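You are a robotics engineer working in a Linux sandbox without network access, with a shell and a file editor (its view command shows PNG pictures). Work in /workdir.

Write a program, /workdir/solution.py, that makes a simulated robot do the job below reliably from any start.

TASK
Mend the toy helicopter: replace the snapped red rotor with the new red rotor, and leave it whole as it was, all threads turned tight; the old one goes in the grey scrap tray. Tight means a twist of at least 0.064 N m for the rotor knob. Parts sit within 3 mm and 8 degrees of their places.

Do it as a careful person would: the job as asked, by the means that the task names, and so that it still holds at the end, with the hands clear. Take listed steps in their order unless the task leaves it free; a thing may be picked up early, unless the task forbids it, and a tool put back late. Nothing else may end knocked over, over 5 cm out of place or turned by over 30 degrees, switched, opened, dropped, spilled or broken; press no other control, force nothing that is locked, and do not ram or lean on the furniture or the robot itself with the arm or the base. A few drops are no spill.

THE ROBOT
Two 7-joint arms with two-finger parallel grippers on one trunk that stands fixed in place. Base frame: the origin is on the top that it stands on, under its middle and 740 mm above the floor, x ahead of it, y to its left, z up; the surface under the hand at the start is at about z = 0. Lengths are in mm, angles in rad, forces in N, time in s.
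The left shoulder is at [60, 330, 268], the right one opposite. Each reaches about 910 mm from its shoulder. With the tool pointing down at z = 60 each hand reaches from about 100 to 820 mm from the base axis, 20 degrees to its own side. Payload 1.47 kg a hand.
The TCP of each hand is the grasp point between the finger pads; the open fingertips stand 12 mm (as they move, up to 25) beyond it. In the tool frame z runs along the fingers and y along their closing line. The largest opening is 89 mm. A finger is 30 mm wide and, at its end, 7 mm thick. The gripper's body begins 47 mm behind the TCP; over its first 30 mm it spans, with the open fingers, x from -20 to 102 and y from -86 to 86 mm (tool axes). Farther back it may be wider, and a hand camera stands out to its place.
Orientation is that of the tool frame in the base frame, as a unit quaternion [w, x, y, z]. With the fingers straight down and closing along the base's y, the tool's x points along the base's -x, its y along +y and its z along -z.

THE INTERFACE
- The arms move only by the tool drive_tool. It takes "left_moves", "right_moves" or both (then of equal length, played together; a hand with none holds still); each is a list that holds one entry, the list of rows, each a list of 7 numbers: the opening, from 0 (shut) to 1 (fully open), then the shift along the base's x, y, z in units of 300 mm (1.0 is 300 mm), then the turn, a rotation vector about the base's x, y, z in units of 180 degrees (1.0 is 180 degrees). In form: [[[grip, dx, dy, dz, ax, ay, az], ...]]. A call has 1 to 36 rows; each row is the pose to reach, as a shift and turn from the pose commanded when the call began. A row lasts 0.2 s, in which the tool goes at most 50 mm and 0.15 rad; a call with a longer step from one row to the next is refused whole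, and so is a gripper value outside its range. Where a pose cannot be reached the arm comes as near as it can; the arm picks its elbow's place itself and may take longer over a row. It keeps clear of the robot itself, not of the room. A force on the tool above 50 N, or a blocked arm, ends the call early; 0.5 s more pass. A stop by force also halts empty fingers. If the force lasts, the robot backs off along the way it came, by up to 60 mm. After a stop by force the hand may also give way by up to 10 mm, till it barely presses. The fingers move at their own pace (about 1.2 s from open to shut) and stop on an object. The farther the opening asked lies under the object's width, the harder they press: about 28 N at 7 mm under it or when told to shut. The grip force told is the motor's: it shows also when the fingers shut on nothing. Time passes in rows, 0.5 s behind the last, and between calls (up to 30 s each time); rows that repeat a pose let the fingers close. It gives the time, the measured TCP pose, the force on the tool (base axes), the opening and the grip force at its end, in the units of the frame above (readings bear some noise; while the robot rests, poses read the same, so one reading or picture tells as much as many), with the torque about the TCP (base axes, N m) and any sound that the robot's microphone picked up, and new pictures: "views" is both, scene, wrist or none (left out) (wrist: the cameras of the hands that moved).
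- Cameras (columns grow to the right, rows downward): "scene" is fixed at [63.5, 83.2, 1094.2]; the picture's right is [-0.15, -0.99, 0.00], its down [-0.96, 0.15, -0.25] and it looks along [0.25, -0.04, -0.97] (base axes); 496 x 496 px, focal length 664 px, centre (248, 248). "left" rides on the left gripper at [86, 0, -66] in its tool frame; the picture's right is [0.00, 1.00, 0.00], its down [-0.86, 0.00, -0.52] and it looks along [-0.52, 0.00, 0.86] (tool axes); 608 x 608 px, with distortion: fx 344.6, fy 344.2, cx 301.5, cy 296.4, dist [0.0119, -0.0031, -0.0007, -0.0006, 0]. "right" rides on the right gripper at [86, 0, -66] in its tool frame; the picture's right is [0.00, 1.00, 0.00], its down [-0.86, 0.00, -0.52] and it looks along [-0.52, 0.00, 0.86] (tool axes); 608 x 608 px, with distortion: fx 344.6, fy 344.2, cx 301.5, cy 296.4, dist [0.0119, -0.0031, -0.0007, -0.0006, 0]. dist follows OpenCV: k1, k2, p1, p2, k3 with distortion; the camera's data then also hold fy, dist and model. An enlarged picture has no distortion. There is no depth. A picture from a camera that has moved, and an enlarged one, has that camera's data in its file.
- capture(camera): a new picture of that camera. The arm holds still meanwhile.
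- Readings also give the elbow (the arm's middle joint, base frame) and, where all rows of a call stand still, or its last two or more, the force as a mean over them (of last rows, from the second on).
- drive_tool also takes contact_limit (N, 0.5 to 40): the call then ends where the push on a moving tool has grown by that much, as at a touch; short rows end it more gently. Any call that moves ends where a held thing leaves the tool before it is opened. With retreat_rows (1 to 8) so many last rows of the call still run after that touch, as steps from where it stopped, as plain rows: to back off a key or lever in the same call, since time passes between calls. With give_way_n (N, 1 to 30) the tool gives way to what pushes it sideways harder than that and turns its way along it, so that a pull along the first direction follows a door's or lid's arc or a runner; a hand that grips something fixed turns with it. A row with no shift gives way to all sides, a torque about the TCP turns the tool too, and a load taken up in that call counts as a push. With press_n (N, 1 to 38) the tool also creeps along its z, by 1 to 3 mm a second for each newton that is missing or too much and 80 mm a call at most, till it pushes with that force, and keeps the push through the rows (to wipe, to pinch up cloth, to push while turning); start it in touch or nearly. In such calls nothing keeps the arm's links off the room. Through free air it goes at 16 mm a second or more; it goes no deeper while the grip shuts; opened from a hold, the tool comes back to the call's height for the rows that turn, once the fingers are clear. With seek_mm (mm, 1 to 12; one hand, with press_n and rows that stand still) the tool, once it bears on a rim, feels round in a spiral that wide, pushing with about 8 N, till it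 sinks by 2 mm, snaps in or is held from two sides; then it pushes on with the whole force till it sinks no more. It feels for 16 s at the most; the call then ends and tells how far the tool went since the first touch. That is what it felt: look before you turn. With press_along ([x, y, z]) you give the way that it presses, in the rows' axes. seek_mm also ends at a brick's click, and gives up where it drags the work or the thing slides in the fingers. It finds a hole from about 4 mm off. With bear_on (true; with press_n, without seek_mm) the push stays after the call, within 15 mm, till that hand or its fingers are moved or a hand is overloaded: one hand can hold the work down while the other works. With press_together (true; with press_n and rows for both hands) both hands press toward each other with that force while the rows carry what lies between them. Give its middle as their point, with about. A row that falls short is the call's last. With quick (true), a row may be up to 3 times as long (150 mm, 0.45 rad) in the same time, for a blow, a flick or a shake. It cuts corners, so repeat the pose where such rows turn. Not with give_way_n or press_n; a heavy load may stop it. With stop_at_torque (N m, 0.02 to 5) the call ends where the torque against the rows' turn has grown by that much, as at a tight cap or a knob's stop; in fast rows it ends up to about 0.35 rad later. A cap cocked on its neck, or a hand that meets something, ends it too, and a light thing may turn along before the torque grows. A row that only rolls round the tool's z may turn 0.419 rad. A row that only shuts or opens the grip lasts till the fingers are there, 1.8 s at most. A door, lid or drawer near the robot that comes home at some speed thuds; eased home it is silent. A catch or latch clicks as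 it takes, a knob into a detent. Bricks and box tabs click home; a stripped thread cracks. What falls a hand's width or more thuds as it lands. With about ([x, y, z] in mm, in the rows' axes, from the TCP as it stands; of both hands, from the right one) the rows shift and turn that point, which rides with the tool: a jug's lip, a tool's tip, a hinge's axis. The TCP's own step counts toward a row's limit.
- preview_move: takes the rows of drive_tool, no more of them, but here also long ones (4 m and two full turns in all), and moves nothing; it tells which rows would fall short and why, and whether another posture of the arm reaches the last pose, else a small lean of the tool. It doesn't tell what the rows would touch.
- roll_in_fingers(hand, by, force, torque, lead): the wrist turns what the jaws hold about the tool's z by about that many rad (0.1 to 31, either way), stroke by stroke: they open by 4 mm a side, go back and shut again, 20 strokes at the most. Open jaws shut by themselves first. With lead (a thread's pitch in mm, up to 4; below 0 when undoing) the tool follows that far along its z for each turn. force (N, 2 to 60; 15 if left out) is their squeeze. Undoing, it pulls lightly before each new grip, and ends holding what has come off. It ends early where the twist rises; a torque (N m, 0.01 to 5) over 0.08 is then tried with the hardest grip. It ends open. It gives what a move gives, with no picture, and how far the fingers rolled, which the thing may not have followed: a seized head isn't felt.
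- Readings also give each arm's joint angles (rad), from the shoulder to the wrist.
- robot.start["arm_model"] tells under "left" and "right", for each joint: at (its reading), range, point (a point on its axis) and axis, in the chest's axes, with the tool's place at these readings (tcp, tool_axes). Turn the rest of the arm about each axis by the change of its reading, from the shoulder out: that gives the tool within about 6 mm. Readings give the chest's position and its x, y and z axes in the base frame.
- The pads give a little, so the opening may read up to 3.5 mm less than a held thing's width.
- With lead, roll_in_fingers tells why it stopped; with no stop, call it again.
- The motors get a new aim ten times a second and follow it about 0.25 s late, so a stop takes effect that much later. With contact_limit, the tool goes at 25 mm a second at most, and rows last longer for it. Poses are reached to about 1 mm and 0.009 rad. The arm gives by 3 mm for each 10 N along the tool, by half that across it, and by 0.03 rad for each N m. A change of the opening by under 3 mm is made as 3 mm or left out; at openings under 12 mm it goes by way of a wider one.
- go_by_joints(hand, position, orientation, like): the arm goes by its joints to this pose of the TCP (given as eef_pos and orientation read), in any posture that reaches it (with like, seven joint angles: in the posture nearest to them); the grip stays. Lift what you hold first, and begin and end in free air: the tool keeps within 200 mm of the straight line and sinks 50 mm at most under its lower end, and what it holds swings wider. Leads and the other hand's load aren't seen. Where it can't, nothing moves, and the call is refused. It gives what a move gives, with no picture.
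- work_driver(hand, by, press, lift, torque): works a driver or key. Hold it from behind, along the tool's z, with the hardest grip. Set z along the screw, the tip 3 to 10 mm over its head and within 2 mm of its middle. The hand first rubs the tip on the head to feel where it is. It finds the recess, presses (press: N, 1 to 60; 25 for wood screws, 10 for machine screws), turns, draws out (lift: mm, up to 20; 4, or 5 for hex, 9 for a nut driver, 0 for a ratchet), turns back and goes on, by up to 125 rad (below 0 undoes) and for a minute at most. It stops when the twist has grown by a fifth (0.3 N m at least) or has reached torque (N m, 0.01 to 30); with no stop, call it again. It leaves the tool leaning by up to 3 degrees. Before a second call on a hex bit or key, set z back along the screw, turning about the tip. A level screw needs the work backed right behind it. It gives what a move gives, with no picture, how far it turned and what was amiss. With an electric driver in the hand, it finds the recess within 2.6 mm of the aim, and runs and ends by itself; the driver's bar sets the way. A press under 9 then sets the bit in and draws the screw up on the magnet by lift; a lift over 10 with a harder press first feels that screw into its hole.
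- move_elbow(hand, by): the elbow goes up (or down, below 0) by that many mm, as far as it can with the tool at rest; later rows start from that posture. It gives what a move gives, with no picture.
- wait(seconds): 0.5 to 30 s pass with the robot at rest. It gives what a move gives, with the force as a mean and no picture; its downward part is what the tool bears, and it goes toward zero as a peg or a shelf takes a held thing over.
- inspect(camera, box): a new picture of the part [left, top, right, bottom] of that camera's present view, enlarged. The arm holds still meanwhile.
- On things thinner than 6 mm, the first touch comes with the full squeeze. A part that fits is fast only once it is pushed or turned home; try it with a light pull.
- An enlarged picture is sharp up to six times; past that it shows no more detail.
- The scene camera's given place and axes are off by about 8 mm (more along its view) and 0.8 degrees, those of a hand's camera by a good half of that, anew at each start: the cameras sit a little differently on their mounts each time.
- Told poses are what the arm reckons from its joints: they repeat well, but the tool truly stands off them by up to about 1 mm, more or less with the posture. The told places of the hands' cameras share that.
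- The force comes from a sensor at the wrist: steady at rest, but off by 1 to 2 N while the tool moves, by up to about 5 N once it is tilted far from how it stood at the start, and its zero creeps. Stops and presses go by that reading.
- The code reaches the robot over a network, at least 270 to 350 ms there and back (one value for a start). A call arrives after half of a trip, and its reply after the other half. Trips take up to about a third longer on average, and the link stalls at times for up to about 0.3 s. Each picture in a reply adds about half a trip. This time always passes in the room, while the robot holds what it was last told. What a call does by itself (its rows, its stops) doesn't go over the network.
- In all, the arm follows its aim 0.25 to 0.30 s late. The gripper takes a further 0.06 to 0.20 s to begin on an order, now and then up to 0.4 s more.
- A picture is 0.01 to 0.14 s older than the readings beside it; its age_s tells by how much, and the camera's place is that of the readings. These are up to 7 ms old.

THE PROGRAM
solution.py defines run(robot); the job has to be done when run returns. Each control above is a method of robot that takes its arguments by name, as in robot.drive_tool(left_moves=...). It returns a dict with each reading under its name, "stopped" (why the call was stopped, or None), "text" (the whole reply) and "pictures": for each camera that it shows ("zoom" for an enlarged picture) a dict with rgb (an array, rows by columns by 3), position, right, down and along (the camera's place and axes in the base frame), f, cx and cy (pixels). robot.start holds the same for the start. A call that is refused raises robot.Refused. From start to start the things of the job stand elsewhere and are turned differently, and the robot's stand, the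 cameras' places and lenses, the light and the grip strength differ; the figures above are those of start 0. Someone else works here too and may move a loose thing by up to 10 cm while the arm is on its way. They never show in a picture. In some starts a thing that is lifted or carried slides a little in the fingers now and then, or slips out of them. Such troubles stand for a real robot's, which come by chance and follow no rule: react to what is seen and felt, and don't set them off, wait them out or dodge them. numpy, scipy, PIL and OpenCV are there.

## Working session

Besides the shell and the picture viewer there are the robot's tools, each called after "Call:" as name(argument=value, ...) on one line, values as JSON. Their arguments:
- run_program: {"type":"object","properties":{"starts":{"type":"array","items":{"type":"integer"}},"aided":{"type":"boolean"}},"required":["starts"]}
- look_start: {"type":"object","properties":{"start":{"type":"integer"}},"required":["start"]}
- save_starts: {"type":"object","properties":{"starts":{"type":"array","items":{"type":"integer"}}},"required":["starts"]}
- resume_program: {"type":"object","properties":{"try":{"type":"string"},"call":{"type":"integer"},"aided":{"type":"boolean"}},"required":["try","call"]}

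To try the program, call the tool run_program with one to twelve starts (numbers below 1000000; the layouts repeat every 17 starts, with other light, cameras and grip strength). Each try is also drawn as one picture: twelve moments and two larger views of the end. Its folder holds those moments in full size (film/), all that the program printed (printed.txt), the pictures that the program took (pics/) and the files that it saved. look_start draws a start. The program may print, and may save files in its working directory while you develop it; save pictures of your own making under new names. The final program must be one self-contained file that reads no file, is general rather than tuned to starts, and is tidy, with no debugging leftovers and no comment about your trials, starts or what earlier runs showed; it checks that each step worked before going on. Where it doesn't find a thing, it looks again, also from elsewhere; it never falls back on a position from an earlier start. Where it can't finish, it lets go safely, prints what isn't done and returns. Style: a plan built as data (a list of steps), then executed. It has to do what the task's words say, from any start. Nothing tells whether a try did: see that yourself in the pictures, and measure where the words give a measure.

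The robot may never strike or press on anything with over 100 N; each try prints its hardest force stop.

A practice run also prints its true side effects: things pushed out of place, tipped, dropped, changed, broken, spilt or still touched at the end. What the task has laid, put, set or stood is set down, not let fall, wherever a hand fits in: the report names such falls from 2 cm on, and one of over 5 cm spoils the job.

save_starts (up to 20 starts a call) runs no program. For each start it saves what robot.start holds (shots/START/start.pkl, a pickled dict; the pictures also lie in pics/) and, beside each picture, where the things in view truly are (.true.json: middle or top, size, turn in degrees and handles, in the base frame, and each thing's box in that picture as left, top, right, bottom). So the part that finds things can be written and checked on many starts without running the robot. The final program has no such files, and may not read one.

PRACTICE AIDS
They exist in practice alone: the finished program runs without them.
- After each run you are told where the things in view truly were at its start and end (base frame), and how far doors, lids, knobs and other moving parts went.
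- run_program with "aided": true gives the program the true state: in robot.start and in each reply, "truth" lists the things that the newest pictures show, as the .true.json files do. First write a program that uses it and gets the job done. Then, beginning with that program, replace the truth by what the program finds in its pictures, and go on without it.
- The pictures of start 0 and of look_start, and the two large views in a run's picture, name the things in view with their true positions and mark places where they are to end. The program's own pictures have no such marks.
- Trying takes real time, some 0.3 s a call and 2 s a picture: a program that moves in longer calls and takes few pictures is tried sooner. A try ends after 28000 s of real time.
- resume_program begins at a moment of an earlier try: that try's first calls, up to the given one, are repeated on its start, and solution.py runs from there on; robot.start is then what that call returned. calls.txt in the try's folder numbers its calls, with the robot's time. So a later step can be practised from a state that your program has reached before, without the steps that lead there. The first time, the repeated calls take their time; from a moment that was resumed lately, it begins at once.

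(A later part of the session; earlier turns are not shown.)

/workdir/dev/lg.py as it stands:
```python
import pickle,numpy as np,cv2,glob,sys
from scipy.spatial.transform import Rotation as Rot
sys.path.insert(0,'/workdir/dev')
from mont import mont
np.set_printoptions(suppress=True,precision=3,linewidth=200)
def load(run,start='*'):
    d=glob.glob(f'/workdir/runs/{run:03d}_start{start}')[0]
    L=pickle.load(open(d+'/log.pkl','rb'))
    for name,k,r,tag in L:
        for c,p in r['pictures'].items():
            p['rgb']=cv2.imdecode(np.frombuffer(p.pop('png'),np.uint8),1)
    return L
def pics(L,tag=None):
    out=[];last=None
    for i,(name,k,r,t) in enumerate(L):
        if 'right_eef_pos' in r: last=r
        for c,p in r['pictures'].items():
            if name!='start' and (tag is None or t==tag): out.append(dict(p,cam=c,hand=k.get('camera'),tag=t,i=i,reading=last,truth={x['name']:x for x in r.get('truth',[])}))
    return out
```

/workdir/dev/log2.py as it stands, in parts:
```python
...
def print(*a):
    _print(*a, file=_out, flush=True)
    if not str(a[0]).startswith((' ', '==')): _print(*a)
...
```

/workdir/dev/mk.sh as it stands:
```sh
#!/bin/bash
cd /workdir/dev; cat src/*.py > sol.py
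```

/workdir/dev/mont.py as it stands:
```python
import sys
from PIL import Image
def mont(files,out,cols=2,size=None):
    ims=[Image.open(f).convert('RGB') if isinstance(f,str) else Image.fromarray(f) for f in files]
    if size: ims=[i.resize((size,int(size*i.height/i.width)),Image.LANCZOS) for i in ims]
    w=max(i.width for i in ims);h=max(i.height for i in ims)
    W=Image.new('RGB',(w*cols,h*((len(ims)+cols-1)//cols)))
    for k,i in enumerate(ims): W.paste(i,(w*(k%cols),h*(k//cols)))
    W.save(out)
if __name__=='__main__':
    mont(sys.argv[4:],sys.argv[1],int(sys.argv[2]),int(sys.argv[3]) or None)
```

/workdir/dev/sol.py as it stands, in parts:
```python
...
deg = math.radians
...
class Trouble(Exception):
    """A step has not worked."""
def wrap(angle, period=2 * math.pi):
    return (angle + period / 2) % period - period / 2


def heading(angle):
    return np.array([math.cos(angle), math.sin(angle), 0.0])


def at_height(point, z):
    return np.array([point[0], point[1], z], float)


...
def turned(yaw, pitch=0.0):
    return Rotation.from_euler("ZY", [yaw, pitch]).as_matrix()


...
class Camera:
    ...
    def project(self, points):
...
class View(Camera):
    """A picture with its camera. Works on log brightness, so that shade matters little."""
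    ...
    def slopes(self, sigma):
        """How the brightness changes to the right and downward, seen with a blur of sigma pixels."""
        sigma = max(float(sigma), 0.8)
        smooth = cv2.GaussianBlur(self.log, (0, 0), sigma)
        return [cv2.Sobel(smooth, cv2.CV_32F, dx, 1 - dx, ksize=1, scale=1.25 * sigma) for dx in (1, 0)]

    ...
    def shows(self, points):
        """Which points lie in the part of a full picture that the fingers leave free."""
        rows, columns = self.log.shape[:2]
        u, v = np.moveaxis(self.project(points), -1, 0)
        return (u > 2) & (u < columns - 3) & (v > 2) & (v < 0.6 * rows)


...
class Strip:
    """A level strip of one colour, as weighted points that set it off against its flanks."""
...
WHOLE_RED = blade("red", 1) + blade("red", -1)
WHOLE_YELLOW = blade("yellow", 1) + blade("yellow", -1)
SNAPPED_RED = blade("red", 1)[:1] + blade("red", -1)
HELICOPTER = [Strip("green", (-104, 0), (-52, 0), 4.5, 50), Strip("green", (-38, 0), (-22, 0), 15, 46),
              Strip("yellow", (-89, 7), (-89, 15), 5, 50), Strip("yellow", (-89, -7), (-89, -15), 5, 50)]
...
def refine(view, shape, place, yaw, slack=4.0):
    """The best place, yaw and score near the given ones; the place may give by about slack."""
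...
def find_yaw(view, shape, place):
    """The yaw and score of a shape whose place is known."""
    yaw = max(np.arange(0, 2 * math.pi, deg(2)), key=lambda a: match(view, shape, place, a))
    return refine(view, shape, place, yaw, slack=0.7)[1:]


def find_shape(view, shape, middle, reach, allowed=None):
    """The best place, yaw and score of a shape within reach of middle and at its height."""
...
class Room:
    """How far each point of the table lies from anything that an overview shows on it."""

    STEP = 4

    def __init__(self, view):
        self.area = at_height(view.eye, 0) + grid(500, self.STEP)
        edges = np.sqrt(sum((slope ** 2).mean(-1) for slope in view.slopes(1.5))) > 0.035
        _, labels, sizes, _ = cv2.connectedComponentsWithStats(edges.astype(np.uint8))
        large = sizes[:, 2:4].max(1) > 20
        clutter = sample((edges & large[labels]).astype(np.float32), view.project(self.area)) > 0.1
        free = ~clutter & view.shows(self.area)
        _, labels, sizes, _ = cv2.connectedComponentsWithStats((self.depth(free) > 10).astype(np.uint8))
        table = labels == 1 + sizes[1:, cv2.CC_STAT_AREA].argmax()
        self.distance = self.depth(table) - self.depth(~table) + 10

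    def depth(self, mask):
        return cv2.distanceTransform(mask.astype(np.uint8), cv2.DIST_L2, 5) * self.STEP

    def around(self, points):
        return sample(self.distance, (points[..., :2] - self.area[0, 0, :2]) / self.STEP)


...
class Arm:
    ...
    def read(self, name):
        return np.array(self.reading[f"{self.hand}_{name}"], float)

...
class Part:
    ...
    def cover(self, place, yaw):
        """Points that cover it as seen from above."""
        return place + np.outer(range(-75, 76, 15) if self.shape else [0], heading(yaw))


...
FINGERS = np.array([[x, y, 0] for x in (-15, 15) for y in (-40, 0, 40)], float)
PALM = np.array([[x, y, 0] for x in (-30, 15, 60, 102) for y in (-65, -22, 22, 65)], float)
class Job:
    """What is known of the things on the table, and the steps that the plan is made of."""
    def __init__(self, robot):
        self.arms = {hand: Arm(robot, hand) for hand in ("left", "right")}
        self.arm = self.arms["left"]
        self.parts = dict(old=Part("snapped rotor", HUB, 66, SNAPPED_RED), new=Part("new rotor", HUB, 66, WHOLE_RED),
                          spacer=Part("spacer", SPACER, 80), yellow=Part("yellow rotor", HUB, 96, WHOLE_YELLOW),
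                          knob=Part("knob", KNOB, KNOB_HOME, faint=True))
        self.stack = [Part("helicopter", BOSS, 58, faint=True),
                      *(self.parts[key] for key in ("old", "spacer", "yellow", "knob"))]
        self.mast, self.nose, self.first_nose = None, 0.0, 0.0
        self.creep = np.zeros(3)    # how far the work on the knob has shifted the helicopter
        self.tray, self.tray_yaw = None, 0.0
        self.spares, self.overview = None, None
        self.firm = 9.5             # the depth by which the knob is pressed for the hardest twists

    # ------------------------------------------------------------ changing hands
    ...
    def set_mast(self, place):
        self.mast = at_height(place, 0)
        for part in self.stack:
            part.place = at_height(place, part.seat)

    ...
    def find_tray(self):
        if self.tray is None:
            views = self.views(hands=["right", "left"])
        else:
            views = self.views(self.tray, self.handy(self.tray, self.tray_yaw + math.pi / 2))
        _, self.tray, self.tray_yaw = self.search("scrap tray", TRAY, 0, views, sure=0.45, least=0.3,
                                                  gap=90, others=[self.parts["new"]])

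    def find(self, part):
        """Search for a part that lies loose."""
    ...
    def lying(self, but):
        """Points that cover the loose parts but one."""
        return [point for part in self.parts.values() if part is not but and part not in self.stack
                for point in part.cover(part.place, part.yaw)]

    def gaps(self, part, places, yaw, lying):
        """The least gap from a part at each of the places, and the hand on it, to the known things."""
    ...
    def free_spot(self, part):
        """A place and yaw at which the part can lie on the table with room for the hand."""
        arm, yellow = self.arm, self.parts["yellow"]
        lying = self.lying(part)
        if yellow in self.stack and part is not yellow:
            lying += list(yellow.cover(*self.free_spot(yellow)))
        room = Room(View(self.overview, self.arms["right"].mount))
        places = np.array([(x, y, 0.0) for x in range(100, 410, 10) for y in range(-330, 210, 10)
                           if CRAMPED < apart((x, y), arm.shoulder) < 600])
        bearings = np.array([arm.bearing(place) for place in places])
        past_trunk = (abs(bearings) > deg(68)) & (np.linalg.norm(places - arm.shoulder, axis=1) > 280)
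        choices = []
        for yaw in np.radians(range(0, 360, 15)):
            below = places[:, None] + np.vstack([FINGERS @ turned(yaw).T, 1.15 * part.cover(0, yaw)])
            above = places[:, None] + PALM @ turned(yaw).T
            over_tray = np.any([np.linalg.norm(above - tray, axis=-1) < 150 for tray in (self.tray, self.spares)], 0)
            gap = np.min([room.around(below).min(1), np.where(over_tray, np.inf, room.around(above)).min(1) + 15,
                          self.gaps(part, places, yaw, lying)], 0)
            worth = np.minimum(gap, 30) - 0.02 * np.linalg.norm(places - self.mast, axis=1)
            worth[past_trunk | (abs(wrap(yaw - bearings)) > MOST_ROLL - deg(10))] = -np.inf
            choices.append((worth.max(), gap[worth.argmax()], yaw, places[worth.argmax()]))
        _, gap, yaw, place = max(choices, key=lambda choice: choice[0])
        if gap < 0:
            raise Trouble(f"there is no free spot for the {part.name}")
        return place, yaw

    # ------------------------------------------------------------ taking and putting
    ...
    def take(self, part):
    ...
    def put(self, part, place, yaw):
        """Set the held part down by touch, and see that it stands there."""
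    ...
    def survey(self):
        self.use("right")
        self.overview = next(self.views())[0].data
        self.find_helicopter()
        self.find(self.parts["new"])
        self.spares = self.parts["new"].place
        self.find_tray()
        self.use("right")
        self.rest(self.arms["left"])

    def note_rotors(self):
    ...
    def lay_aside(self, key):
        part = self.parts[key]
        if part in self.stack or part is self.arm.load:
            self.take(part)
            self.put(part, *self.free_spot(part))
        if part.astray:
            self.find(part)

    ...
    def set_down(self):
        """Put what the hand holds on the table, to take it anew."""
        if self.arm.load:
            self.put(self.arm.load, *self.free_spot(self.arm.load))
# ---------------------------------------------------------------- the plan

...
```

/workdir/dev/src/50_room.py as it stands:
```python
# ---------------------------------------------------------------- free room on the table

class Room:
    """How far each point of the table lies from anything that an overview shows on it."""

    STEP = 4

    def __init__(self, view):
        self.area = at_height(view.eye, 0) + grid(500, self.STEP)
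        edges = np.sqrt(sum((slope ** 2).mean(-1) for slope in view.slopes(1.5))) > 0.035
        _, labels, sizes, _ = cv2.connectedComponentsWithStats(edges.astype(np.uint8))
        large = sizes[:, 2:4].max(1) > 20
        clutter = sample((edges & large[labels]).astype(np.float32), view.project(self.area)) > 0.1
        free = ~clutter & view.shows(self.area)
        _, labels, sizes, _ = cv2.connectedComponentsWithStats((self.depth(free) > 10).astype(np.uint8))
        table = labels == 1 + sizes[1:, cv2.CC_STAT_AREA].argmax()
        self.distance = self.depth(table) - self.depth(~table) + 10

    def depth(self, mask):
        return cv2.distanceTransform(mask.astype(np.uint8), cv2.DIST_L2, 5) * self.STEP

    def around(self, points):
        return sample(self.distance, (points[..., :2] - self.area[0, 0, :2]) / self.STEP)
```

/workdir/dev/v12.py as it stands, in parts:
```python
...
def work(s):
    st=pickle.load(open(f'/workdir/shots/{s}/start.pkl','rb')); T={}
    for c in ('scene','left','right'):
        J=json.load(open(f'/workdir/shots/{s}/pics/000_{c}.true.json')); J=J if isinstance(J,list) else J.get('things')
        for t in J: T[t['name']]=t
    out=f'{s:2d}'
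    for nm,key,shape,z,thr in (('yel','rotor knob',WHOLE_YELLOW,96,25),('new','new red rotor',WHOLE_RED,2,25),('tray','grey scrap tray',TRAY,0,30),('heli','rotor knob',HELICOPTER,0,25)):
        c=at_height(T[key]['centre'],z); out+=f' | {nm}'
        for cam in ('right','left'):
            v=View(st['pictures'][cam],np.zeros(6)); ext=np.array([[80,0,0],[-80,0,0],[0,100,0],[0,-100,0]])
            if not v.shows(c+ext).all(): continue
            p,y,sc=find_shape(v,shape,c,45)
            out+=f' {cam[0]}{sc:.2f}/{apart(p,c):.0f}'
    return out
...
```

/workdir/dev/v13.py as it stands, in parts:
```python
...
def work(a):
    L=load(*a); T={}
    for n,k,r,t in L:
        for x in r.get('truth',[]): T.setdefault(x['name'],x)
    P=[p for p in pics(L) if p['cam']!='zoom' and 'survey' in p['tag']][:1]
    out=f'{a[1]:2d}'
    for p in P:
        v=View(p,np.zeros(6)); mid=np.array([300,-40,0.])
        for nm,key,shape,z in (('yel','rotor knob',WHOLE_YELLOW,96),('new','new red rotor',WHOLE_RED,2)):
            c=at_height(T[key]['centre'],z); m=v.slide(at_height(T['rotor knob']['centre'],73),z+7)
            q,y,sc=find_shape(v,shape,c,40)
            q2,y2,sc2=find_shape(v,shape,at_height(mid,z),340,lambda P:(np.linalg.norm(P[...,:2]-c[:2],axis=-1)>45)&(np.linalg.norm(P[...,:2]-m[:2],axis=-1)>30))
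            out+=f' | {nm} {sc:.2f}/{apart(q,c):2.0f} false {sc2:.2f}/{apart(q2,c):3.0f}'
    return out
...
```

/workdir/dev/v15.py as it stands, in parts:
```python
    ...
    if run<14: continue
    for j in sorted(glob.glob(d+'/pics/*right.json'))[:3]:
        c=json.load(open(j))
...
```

View /tmp/a.png

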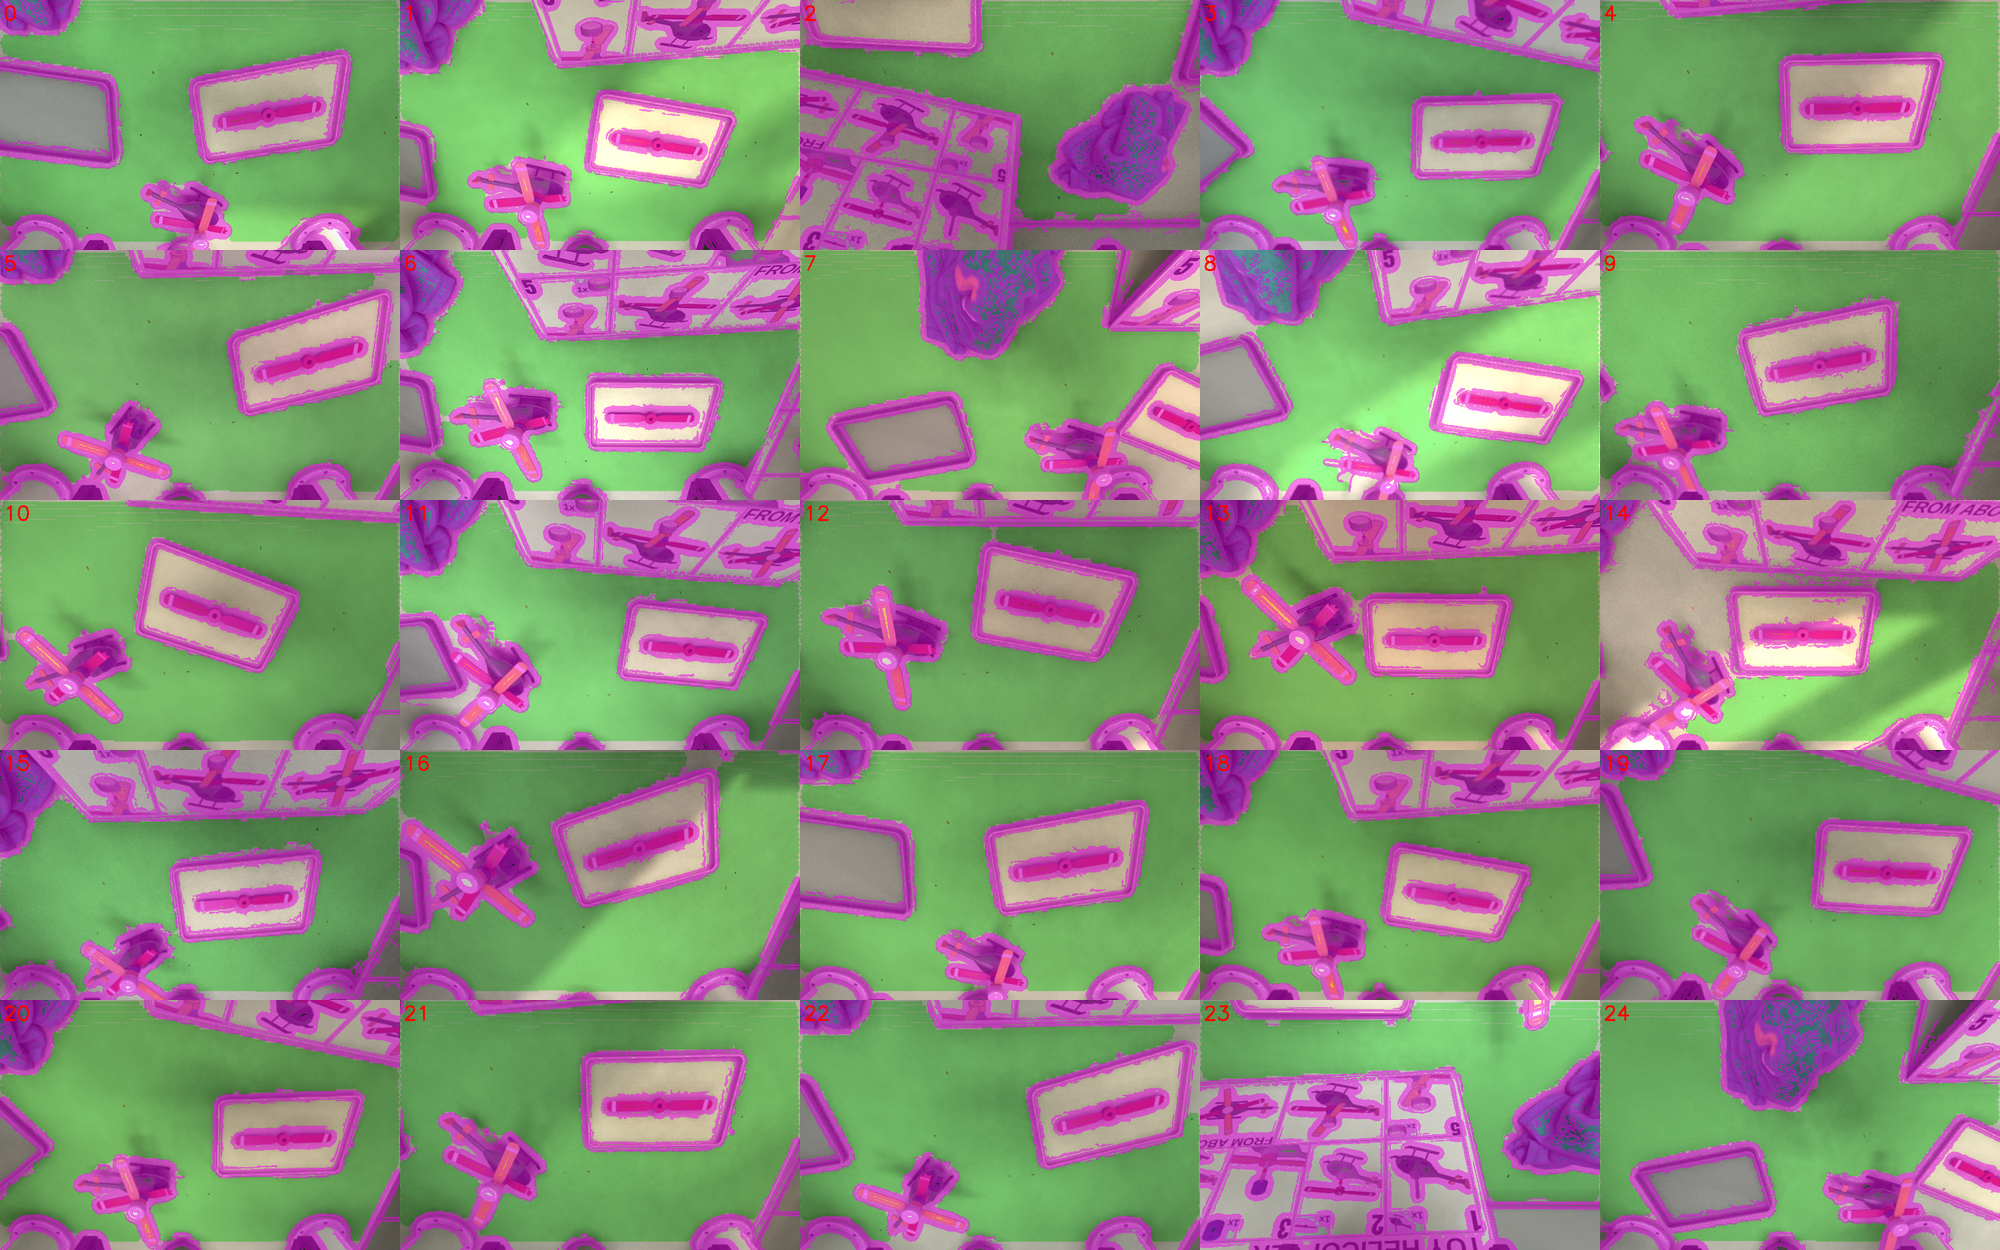

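```bash
cd /workdir/dev; cat > /tmp/q.py <<'E'
import sys; sys.path.insert(0,'/workdir/dev')
from lg import *
from sol import *
O=pickle.load(open('/tmp/ov.pkl','rb'))
for s in sorted(O):
    v=View(O[s],np.zeros(6)); a,b=v.slopes(1.5),v.slopes(4)
    e=np.sqrt(sum(((p-q*1.5/4)**2).mean(-1) for p,q in zip(a,b)))[:360]; g=np.sqrt(sum((p**2).mean(-1) for p in a))[:360]
    print(s,O[s]['position'],np.percentile(e,[10,30,50]).round(4),np.percentile(g,[10,30,50]).round(4))
E
python3 /tmp/q.py; ls ../runs/021_start23/pics | head; head -12 ../runs/021_start23/trace.txt | cut -c1-150
```

```text
0 [437.3, -39.2, 415.0] [0.003 0.005 0.008] [0.005 0.009 0.013]
1 [435.9, -39.9, 415.6] [0.002 0.004 0.006] [0.004 0.009 0.016]
2 [423.3, -44.2, 414.5] [0.006 0.011 0.017] [0.008 0.013 0.021]
3 [437.4, -40.0, 415.2] [0.003 0.004 0.007] [0.004 0.008 0.015]
4 [435.9, -40.3, 415.2] [0.004 0.006 0.008] [0.005 0.009 0.014]
5 [436.2, -39.0, 416.0] [0.003 0.005 0.008] [0.005 0.009 0.014]
6 [436.0, -38.5, 415.9] [0.004 0.007 0.013] [0.005 0.011 0.021]
7 [437.2, -39.5, 415.1] [0.002 0.004 0.006] [0.003 0.007 0.015]
8 [436.3, -40.1, 414.5] [0.002 0.004 0.007] [0.004 0.009 0.018]
9 [437.4, -39.6, 415.4] [0.005 0.008 0.011] [0.006 0.01  0.015]
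10 [435.5, -40.4, 415.7] [0.002 0.004 0.005] [0.004 0.007 0.011]
11 [435.5, -39.3, 416.4] [0.003 0.005 0.009] [0.005 0.009 0.018]
12 [437.2, -39.8, 415.2] [0.004 0.006 0.009] [0.005 0.009 0.014]
13 [436.7, -40.4, 415.4] [0.004 0.006 0.01 ] [0.005 0.009 0.017]
14 [436.1, -40.1, 415.8] [0.006 0.009 0.014] [0.007 0.013 0.024]
15 [436.9, -40.0, 414.8] [0.005 0.009 0.013] [0.007 0.012 0.019]
16 [435.6, -40.5, 416.0] [0.004 0.007 0.009] [0.005 0.009 0.015]
17 [437.5, -39.6, 415.7] [0.003 0.005 0.007] [0.004 0.008 0.012]
18 [436.2, -39.4, 415.4] [0.002 0.004 0.007] [0.004 0.007 0.013]
19 [436.1, -40.0, 415.3] [0.003 0.004 0.006] [0.004 0.008 0.012]
20 [436.3, -40.9, 415.6] [0.002 0.004 0.007] [0.004 0.009 0.015]
21 [437.0, -40.0, 416.1] [0.004 0.006 0.008] [0.005 0.009 0.013]
22 [435.3, -40.4, 415.6] [0.003 0.005 0.007] [0.004 0.008 0.013]
23 [374.7, -38.7, 416.1] [0.003 0.005 0.011] [0.004 0.008 0.016]
24 [436.8, -38.8, 415.6] [0.003 0.006 0.009] [0.005 0.009 0.016]
000_left.json
000_left.png
000_right.json
000_right.png
000_scene.json
000_scene.png
005_right.json
005_right.png
007_right.json
007_right.png
== find the helicopter, the new rotor and the scrap tray call 1 t 0
      6 find_shape ([253.9, 93.6, 96.0], 3.39, 0.69) 
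      6 read_yaws None nose 264.1 snapped rotor 285.2 yellow rotor 14.0
      8 find_shape ([242.6, -144.4, 2.0], 1.56, 0.74) 
      10 find_shape ([127.9, 187.3, 0.0], -0.01, 0.17) 
      12 find_shape ([268.3, 400.0, 0.0], 1.37, 0.31) 
      14 find_shape ([360.5, -204.5, 0.0], 6.22, 0.17) 
      17 find_shape ([271.7, 401.2, 0.0], 1.38, 0.73) 
   truth: helicopter [262, 129, 61] y-94 t0; new [248, -143, 11] y-90 t0; yellow [259, 93, 103] y14 t0; knob [259, 93, 119] y-94 t0; snapped [255, 107
== calibrate the camera call 20 t 45.6
      22 find_shape ([254.4, 93.5, 96.0], 0.25, 0.87) 
      22 read_yaws None nose 264.2 snapped rotor 285.6 yellow rotor 14.2
```

```bash
cd /workdir/dev; python3 - <<'E'
p='src/50_room.py'; s=open(p).read()
s=s.replace('''        edges = np.sqrt(sum((slope ** 2).mean(-1) for slope in view.slopes(1.5))) > 0.035
''','''        fine, soft = np.array(view.slopes(1.5)), np.array(view.slopes(4.5)) / 3
        strength, sharpness = (np.sqrt((slopes ** 2).mean(-1).sum(0)) for slopes in (fine, fine - soft))
        edges = (strength > 0.03) & (sharpness > 0.022)
''').replace('''"""How far each point of the table lies from anything that an overview shows on it."""''','''"""How far each point of the table lies from the sharp edges in an overview; shadows have soft ones."""''')
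open(p,'w').write(s)
p='src/70_job.py'; s=open(p).read()
s=s.replace('''        _, gap, yaw, place = max(choices, key=lambda choice: choice[0])
        if gap < 0:
            raise Trouble(f"there is no free spot for the {part.name}")
        return place, yaw
''','''        return max(choices, key=lambda choice: choice[0])[1:]
''').replace("choices.append((worth.max(), gap[worth.argmax()], yaw, places[worth.argmax()]))","choices.append((worth.max(), places[worth.argmax()], yaw))")
s=s.replace('''        lying = self.lying(part)
        if yellow''','''        lying = self.lying(part) + self.blocked
        if yellow''')
s=s.replace('''        self.spares, self.overview = None, None
''','''        self.spares, self.overview = None, None
        self.blocked = []           # spots where something was in the way of a part
''')
s=s.replace('''            self.take(part)
            self.put(part, *self.free_spot(part))
''','''            self.take(part)
            self.set_down()
''')
s=s.replace('''        """Put what the hand holds on the table, to take it anew."""
        if self.arm.load:
            self.put(self.arm.load, *self.free_spot(self.arm.load))
''','''        """Put what the hand holds on a free spot of the table."""
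        if self.arm.load:
            place, yaw = self.free_spot(self.arm.load)
            self.blocked.append(place)
            self.put(self.arm.load, place, yaw)
            self.blocked.pop()
''')
s=s.replace('''        self.find_tray()
        self.find(part)
''','''        self.find_tray()
        if part.astray:
            self.find(part)
''')
open(p,'w').write(s)
E
./mk.sh; cat > v17.py <<'E'
from lg import *
from sol import *
import json,time
O=pickle.load(open('/tmp/ov.pkl','rb'))
for s in (2,23):
    d=sorted(glob.glob(f'/workdir/runs/0*_start{s}'))[-1]; j=sorted(glob.glob(d+'/pics/*right.json'))[1]
    c=json.load(open(j)); c['rgb']=cv2.imread(j[:-5]+'.png')[...,::-1].copy(); O[s]=c
pickle.dump(O,open('/tmp/ov.pkl','wb'))
class R: pass
ims=[]
for s in sorted(O):
    T={}
    for j in glob.glob(f'/workdir/shots/{s}/pics/*.true.json')+glob.glob(f'/workdir/shots/{s%17}/pics/*.true.json'):
        t=json.load(open(j)); t=t if isinstance(t,list) else t.get('things',t)
        for x in t: T.setdefault(x['name'],x)
    rb=R(); rb.start=pickle.load(open(f'/workdir/shots/{s}/start.pkl','rb')); J=Job(rb); J.arm=J.arms['right']
    p=O[s]; J.overview=p; v=View(p,np.zeros(6))
    pl,yw,sc=find_shape(v,WHOLE_YELLOW,np.array([300,-40,96.]),340); J.set_mast(pl); J.nose=find_yaw(v,HELICOPTER,J.mast)[0]
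    if 'new red rotor' in T: J.parts['new'].place=at_height(T['new red rotor']['centre'],4); J.parts['new'].yaw=deg(T['new red rotor']['yaw'])
    else: J.parts['new'].place,J.parts['new'].yaw,_=find_shape(v,WHOLE_RED,np.array([300,-140,2.]),340)
    J.spares=J.parts['new'].place; J.tray=at_height(T['grey scrap tray']['centre'],0) if 'grey scrap tray' in T else np.array([300,450,0.])
    im=p['rgb'].copy(); room=Room(v); out=[]
    m=np.zeros(im.shape[:2],np.uint8)
    for u,w in v.project(room.area[room.distance>0]): cv2.circle(m,(int(u),int(w)),3,1,-1)
    im[m>0]=(im[m>0]*np.array([.8,1,.8])).astype(np.uint8)
    for key,c in (('knob',(255,0,255)),('yellow',(200,100,0)),('spacer',(0,0,255))):
        part=J.parts[key]; J.stack.remove(part)
        part.place,part.yaw=J.free_spot(part)
        below=part.place+np.vstack([FINGERS@turned(part.yaw).T,1.15*part.cover(0,part.yaw)])
        out.append('%s %s room %.0f known %.0f'%(key,part.place[:2],room.around(below).min(),J.gaps(part,part.place[None],part.yaw,J.lying(part))[0]))
        for pts,r in ((np.vstack([FINGERS,part.cover(0,0)]),4),(PALM,1)):
            for u,w in v.project(part.place+pts@turned(part.yaw).T): cv2.circle(im,(int(u),int(w)),r,c,-1)
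    print(s,' | '.join(out),flush=True)
    cv2.putText(im,str(s),(5,30),0,1,(255,0,0),2); ims.append(im[:380])
mont(ims,'/tmp/a.png',5,400)
E
python3 v17.py
```

```text
0 knob [ 320. -330.] room 22 known 73 | yellow [330.  30.] room 21 known 24 | spacer [400.  20.] room 16 known 15
1 knob [ 300. -330.] room 33 known 84 | yellow [ 150. -100.] room 21 known 25 | spacer [360. 100.] room 58 known 20
2 knob [ 180. -110.] room 37 known 39 | yellow [370.  20.] room 32 known 32 | spacer [390. 140.] room 39 known 28
3 knob [400.   0.] room 39 known 32 | yellow [ 150. -110.] room 35 known 28 | spacer [370.  80.] room 77 known 26
4 knob [130. -60.] room 55 known 35 | yellow [200. -90.] room 39 known 32 | spacer [ 300. -320.] room 31 known 94
5 knob [330. -10.] room 56 known 31 | yellow [180. -80.] room 43 known 32 | spacer [270. -70.] room 31 known 29
6 knob [ 300. -320.] room 32 known 84 | yellow [ 120. -100.] room 16 known 22 | spacer [360. -70.] room 8 known 7
7 knob [190. -40.] room 33 known 33 | yellow [360. 150.] room 31 known 177 | spacer [270. -20.] room 33 known 31
8 knob [340. -80.] room 19 known 20 | yellow [350.  50.] room 38 known 30 | spacer [250. 130.] room 25 known 18
9 knob [380. 160.] room 58 known 34 | yellow [190. -20.] room 30 known 33 | spacer [150. -70.] room 47 known 31
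10 knob [130. -60.] room 38 known 45 | yellow [210. -10.] room 26 known 26 | spacer [ 280. -240.] room 33 known 56
11 knob [280. -10.] room 43 known 32 | yellow [150. -70.] room 39 known 33 | spacer [210. -60.] room 19 known 18
12 knob [140. -70.] room 33 known 31 | yellow [220. -50.] room 30 known 31 | spacer [ 310. -310.] room 36 known 89
13 knob [ 340. -290.] room 37 known 86 | yellow [150. -70.] room 35 known 45 | spacer [ 300. -320.] room 44 known 23
14 knob [ 280. -220.] room 31 known 64 | yellow [160. -70.] room 32 known 34 | spacer [ 330. -260.] room 39 known 35
15 knob [ 150. -110.] room 34 known 29 | yellow [340. 150.] room 36 known 30 | spacer [ 350. -300.] room 32 known 94
16 knob [170. -60.] room 79 known 58 | yellow [ 220. -130.] room 31 known 34 | spacer [210.  20.] room 35 known 29
17 knob [ 300. -330.] room 25 known 86 | yellow [330.  40.] room 23 known 28 | spacer [240. 110.] room 15 known 17
18 knob [ 300. -330.] room 36 known 84 | yellow [ 140. -100.] room 27 known 37 | spacer [380. 140.] room 36 known 20
19 knob [350.  20.] room 47 known 33 | yellow [ 180. -120.] room 35 known 36 | spacer [400. 140.] room 36 known 29
20 knob [400.   0.] room 42 known 30 | yellow [ 150. -110.] room 35 known 24 | spacer [370.  80.] room 75 known 27
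21 knob [130. -60.] room 41 known 33 | yellow [210. -80.] room 31 known 33 | spacer [ 300. -320.] room 32 known 94
22 knob [320. -10.] room 58 known 32 | yellow [180. -80.] room 48 known 32 | spacer [390.  30.] room 41 known 31
23 knob [ 310. -320.] room 31 known 82 | yellow [120. -80.] room 3 known 4 | spacer [350. -80.] room 11 known 19
24 knob [210. -30.] room 32 known 30 | yellow [360. 150.] room 32 known 155 | spacer [ 340. -120.] room 31 known 20
```

View /tmp/a.png

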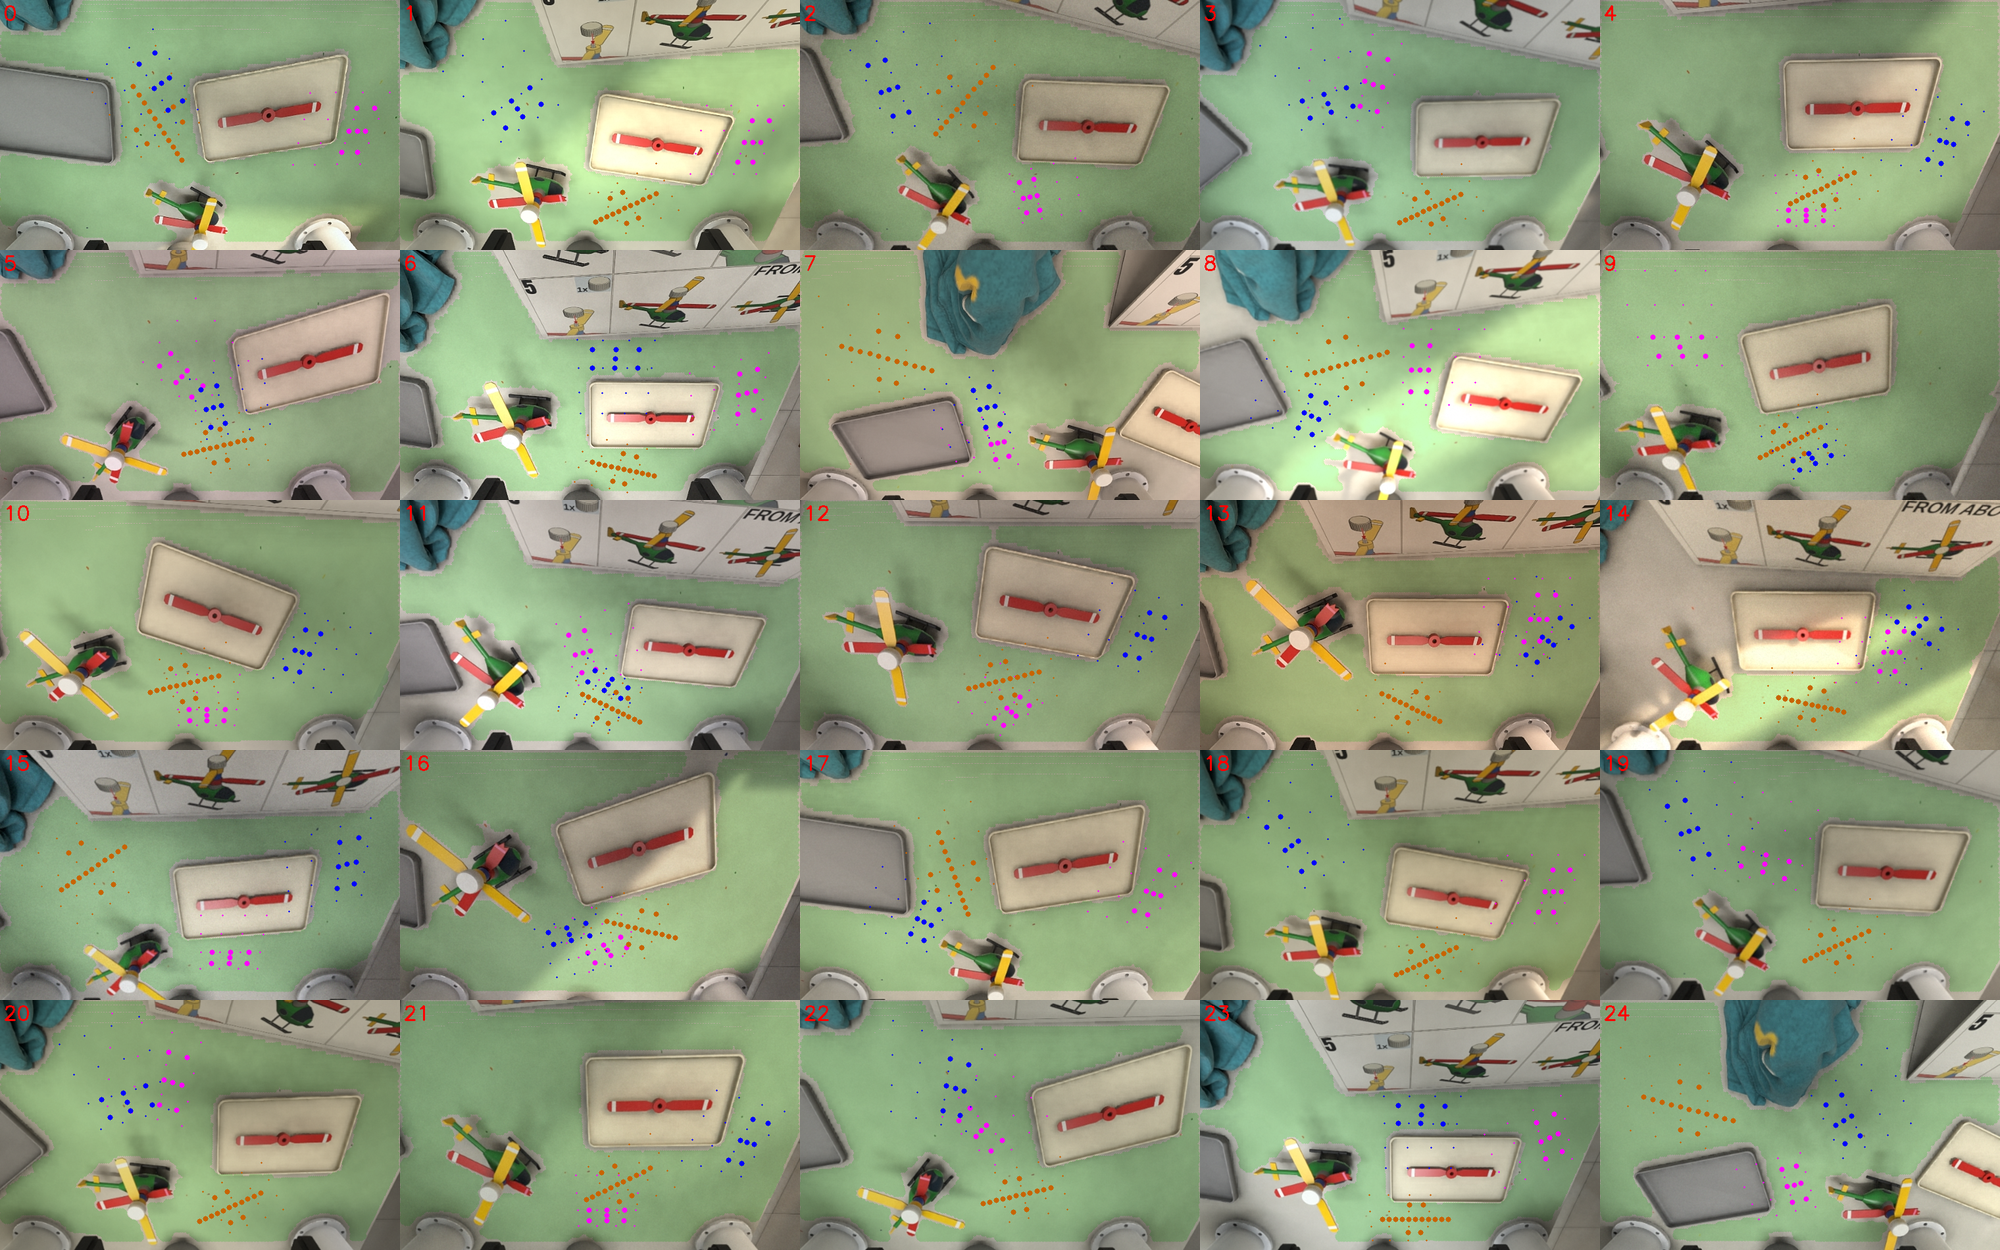

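```bash
cd /workdir/dev; cat > v18.py <<'E'
from lg import *
import sol; from sol import *
old_colour=View.colour
def colour(s,n): return 1-old_colour(s,'red') if n=='pale' else old_colour(s,n)
View.colour=colour
ims=[]
shapes={'cur':SNAPPED_RED}
for x,w in ((74,4),(75,4),(76,4),(75,5)): shapes[f'{x},{w}']=SNAPPED_RED+[Strip('pale',(-x,-4),(-x,4),w,7)]
for run,s in ((21,10),(21,17),(21,21),(20,6),(17,1),(17,3),(17,5),(17,8),(17,12)):
    try: L=load(run,s)
    except Exception as e: print(run,s,e); continue
    n=0
    for p in pics(L):
        t=p['truth'].get('snapped red rotor')
        if p['cam']=='zoom' or not t or t['centre'][2]>15 or p['position'][2]<200: continue
        v=View(p,np.zeros(6)); c=at_height(t['centre'],4); hub=c+15*heading(deg(t['yaw']))
        if not v.shows(c): continue
        n+=1
        if n>2: break
        out=[]
        for k,sh in shapes.items():
            pl,yw,sc=find_shape(v,sh,at_height(c,2),80)
            f=refine(v,sh,pl-44*heading(yw),yw+math.pi)[2]
            out.append('%s: d%.0f y%.0f %.2f/%.2f'%(k,(pl-c)@heading(deg(t['yaw'])),math.degrees(wrap(yw-deg(t['yaw']))),sc,f))
        print(run,s,p['i'],int(p['position'][2]),' | '.join(out),flush=True)
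        u,w=v.project(c).astype(int); ims.append(cv2.resize(p['rgb'][max(w-90,0):w+90,max(u-90,0):u+90],(360,360)))
    del L
mont(ims,'/tmp/a.png',5,360)
E
python3 v18.py
```

```text
21 10 273 337 cur: d10 y-0 0.94/0.81 | 74,4: d9 y-1 0.88/0.46 | 75,4: d10 y-1 0.89/0.46 | 76,4: d10 y0 0.89/0.46 | 75,5: d10 y-0 0.85/0.46
21 10 275 337 cur: d11 y-1 0.93/0.81 | 74,4: d9 y-1 0.87/0.46 | 75,4: d9 y-1 0.89/0.46 | 76,4: d10 y1 0.89/0.46 | 75,5: d10 y-0 0.85/0.46
21 17 265 336 cur: d-19 y179 0.93/0.93 | 74,4: d11 y0 0.90/0.46 | 75,4: d12 y-1 0.90/0.46 | 76,4: d13 y1 0.91/0.46 | 75,5: d12 y-0 0.86/0.46
21 17 267 336 cur: d-19 y179 0.93/0.93 | 74,4: d11 y0 0.90/0.46 | 75,4: d12 y-2 0.90/0.46 | 76,4: d13 y1 0.91/0.46 | 75,5: d12 y-0 0.86/0.46
21 21 272 336 cur: d20 y-1 0.92/0.80 | 74,4: d19 y-2 0.87/0.45 | 75,4: d19 y-1 0.89/0.45 | 76,4: d20 y-1 0.90/0.45 | 75,5: d20 y-1 0.85/0.45
21 21 274 336 cur: d21 y-2 0.92/0.80 | 74,4: d19 y-1 0.87/0.45 | 75,4: d19 y-1 0.89/0.45 | 76,4: d20 y-1 0.90/0.45 | 75,5: d19 y-2 0.85/0.45
17 1 263 337 cur: d-17 y178 0.94/0.93 | 74,4: d13 y-1 0.88/0.45 | 75,4: d14 y-1 0.90/0.46 | 76,4: d15 y-0 0.90/0.46 | 75,5: d14 y-1 0.86/0.46
17 1 265 337 cur: d-17 y179 0.94/0.93 | 74,4: d14 y-1 0.88/0.46 | 75,4: d14 y-0 0.90/0.46 | 76,4: d15 y-0 0.90/0.46 | 75,5: d15 y-0 0.86/0.46
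17 3 264 337 cur: d19 y-1 0.93/0.93 | 74,4: d4 y1 0.89/0.46 | 75,4: d5 y-0 0.90/0.46 | 76,4: d5 y-0 0.91/0.46 | 75,5: d5 y-0 0.86/0.46
17 3 266 337 cur: d19 y-1 0.93/0.93 | 74,4: d3 y0 0.89/0.46 | 75,4: d5 y-0 0.91/0.46 | 76,4: d5 y-0 0.91/0.46 | 75,5: d5 y-0 0.86/0.46
17 5 265 336 cur: d-19 y-180 0.93/0.93 | 74,4: d12 y1 0.89/0.46 | 75,4: d13 y0 0.90/0.46 | 76,4: d14 y-0 0.90/0.46 | 75,5: d13 y1 0.86/0.46
17 5 267 336 cur: d-19 y180 0.93/0.93 | 74,4: d12 y1 0.89/0.46 | 75,4: d13 y-0 0.90/0.46 | 76,4: d14 y-0 0.90/0.46 | 75,5: d13 y0 0.86/0.46
17 8 259 336 cur: d-13 y179 0.92/0.93 | 74,4: d17 y1 0.88/0.46 | 75,4: d19 y0 0.89/0.46 | 76,4: d19 y0 0.90/0.46 | 75,5: d18 y-0 0.85/0.46
17 8 261 336 cur: d-13 y179 0.92/0.93 | 74,4: d17 y1 0.88/0.45 | 75,4: d19 y0 0.89/0.46 | 76,4: d19 y1 0.90/0.46 | 75,5: d18 y0 0.85/0.46
17 12 270 336 cur: d30 y-0 0.93/0.93 | 74,4: d13 y-1 0.88/0.45 | 75,4: d14 y0 0.90/0.46 | 76,4: d15 y-0 0.90/0.46 | 75,5: d14 y-1 0.85/0.46
17 12 272 336 cur: d30 y-1 0.93/0.93 | 74,4: d13 y1 0.88/0.46 | 75,4: d14 y-0 0.90/0.46 | 76,4: d15 y0 0.90/0.46 | 75,5: d15 y-0 0.85/0.46
```

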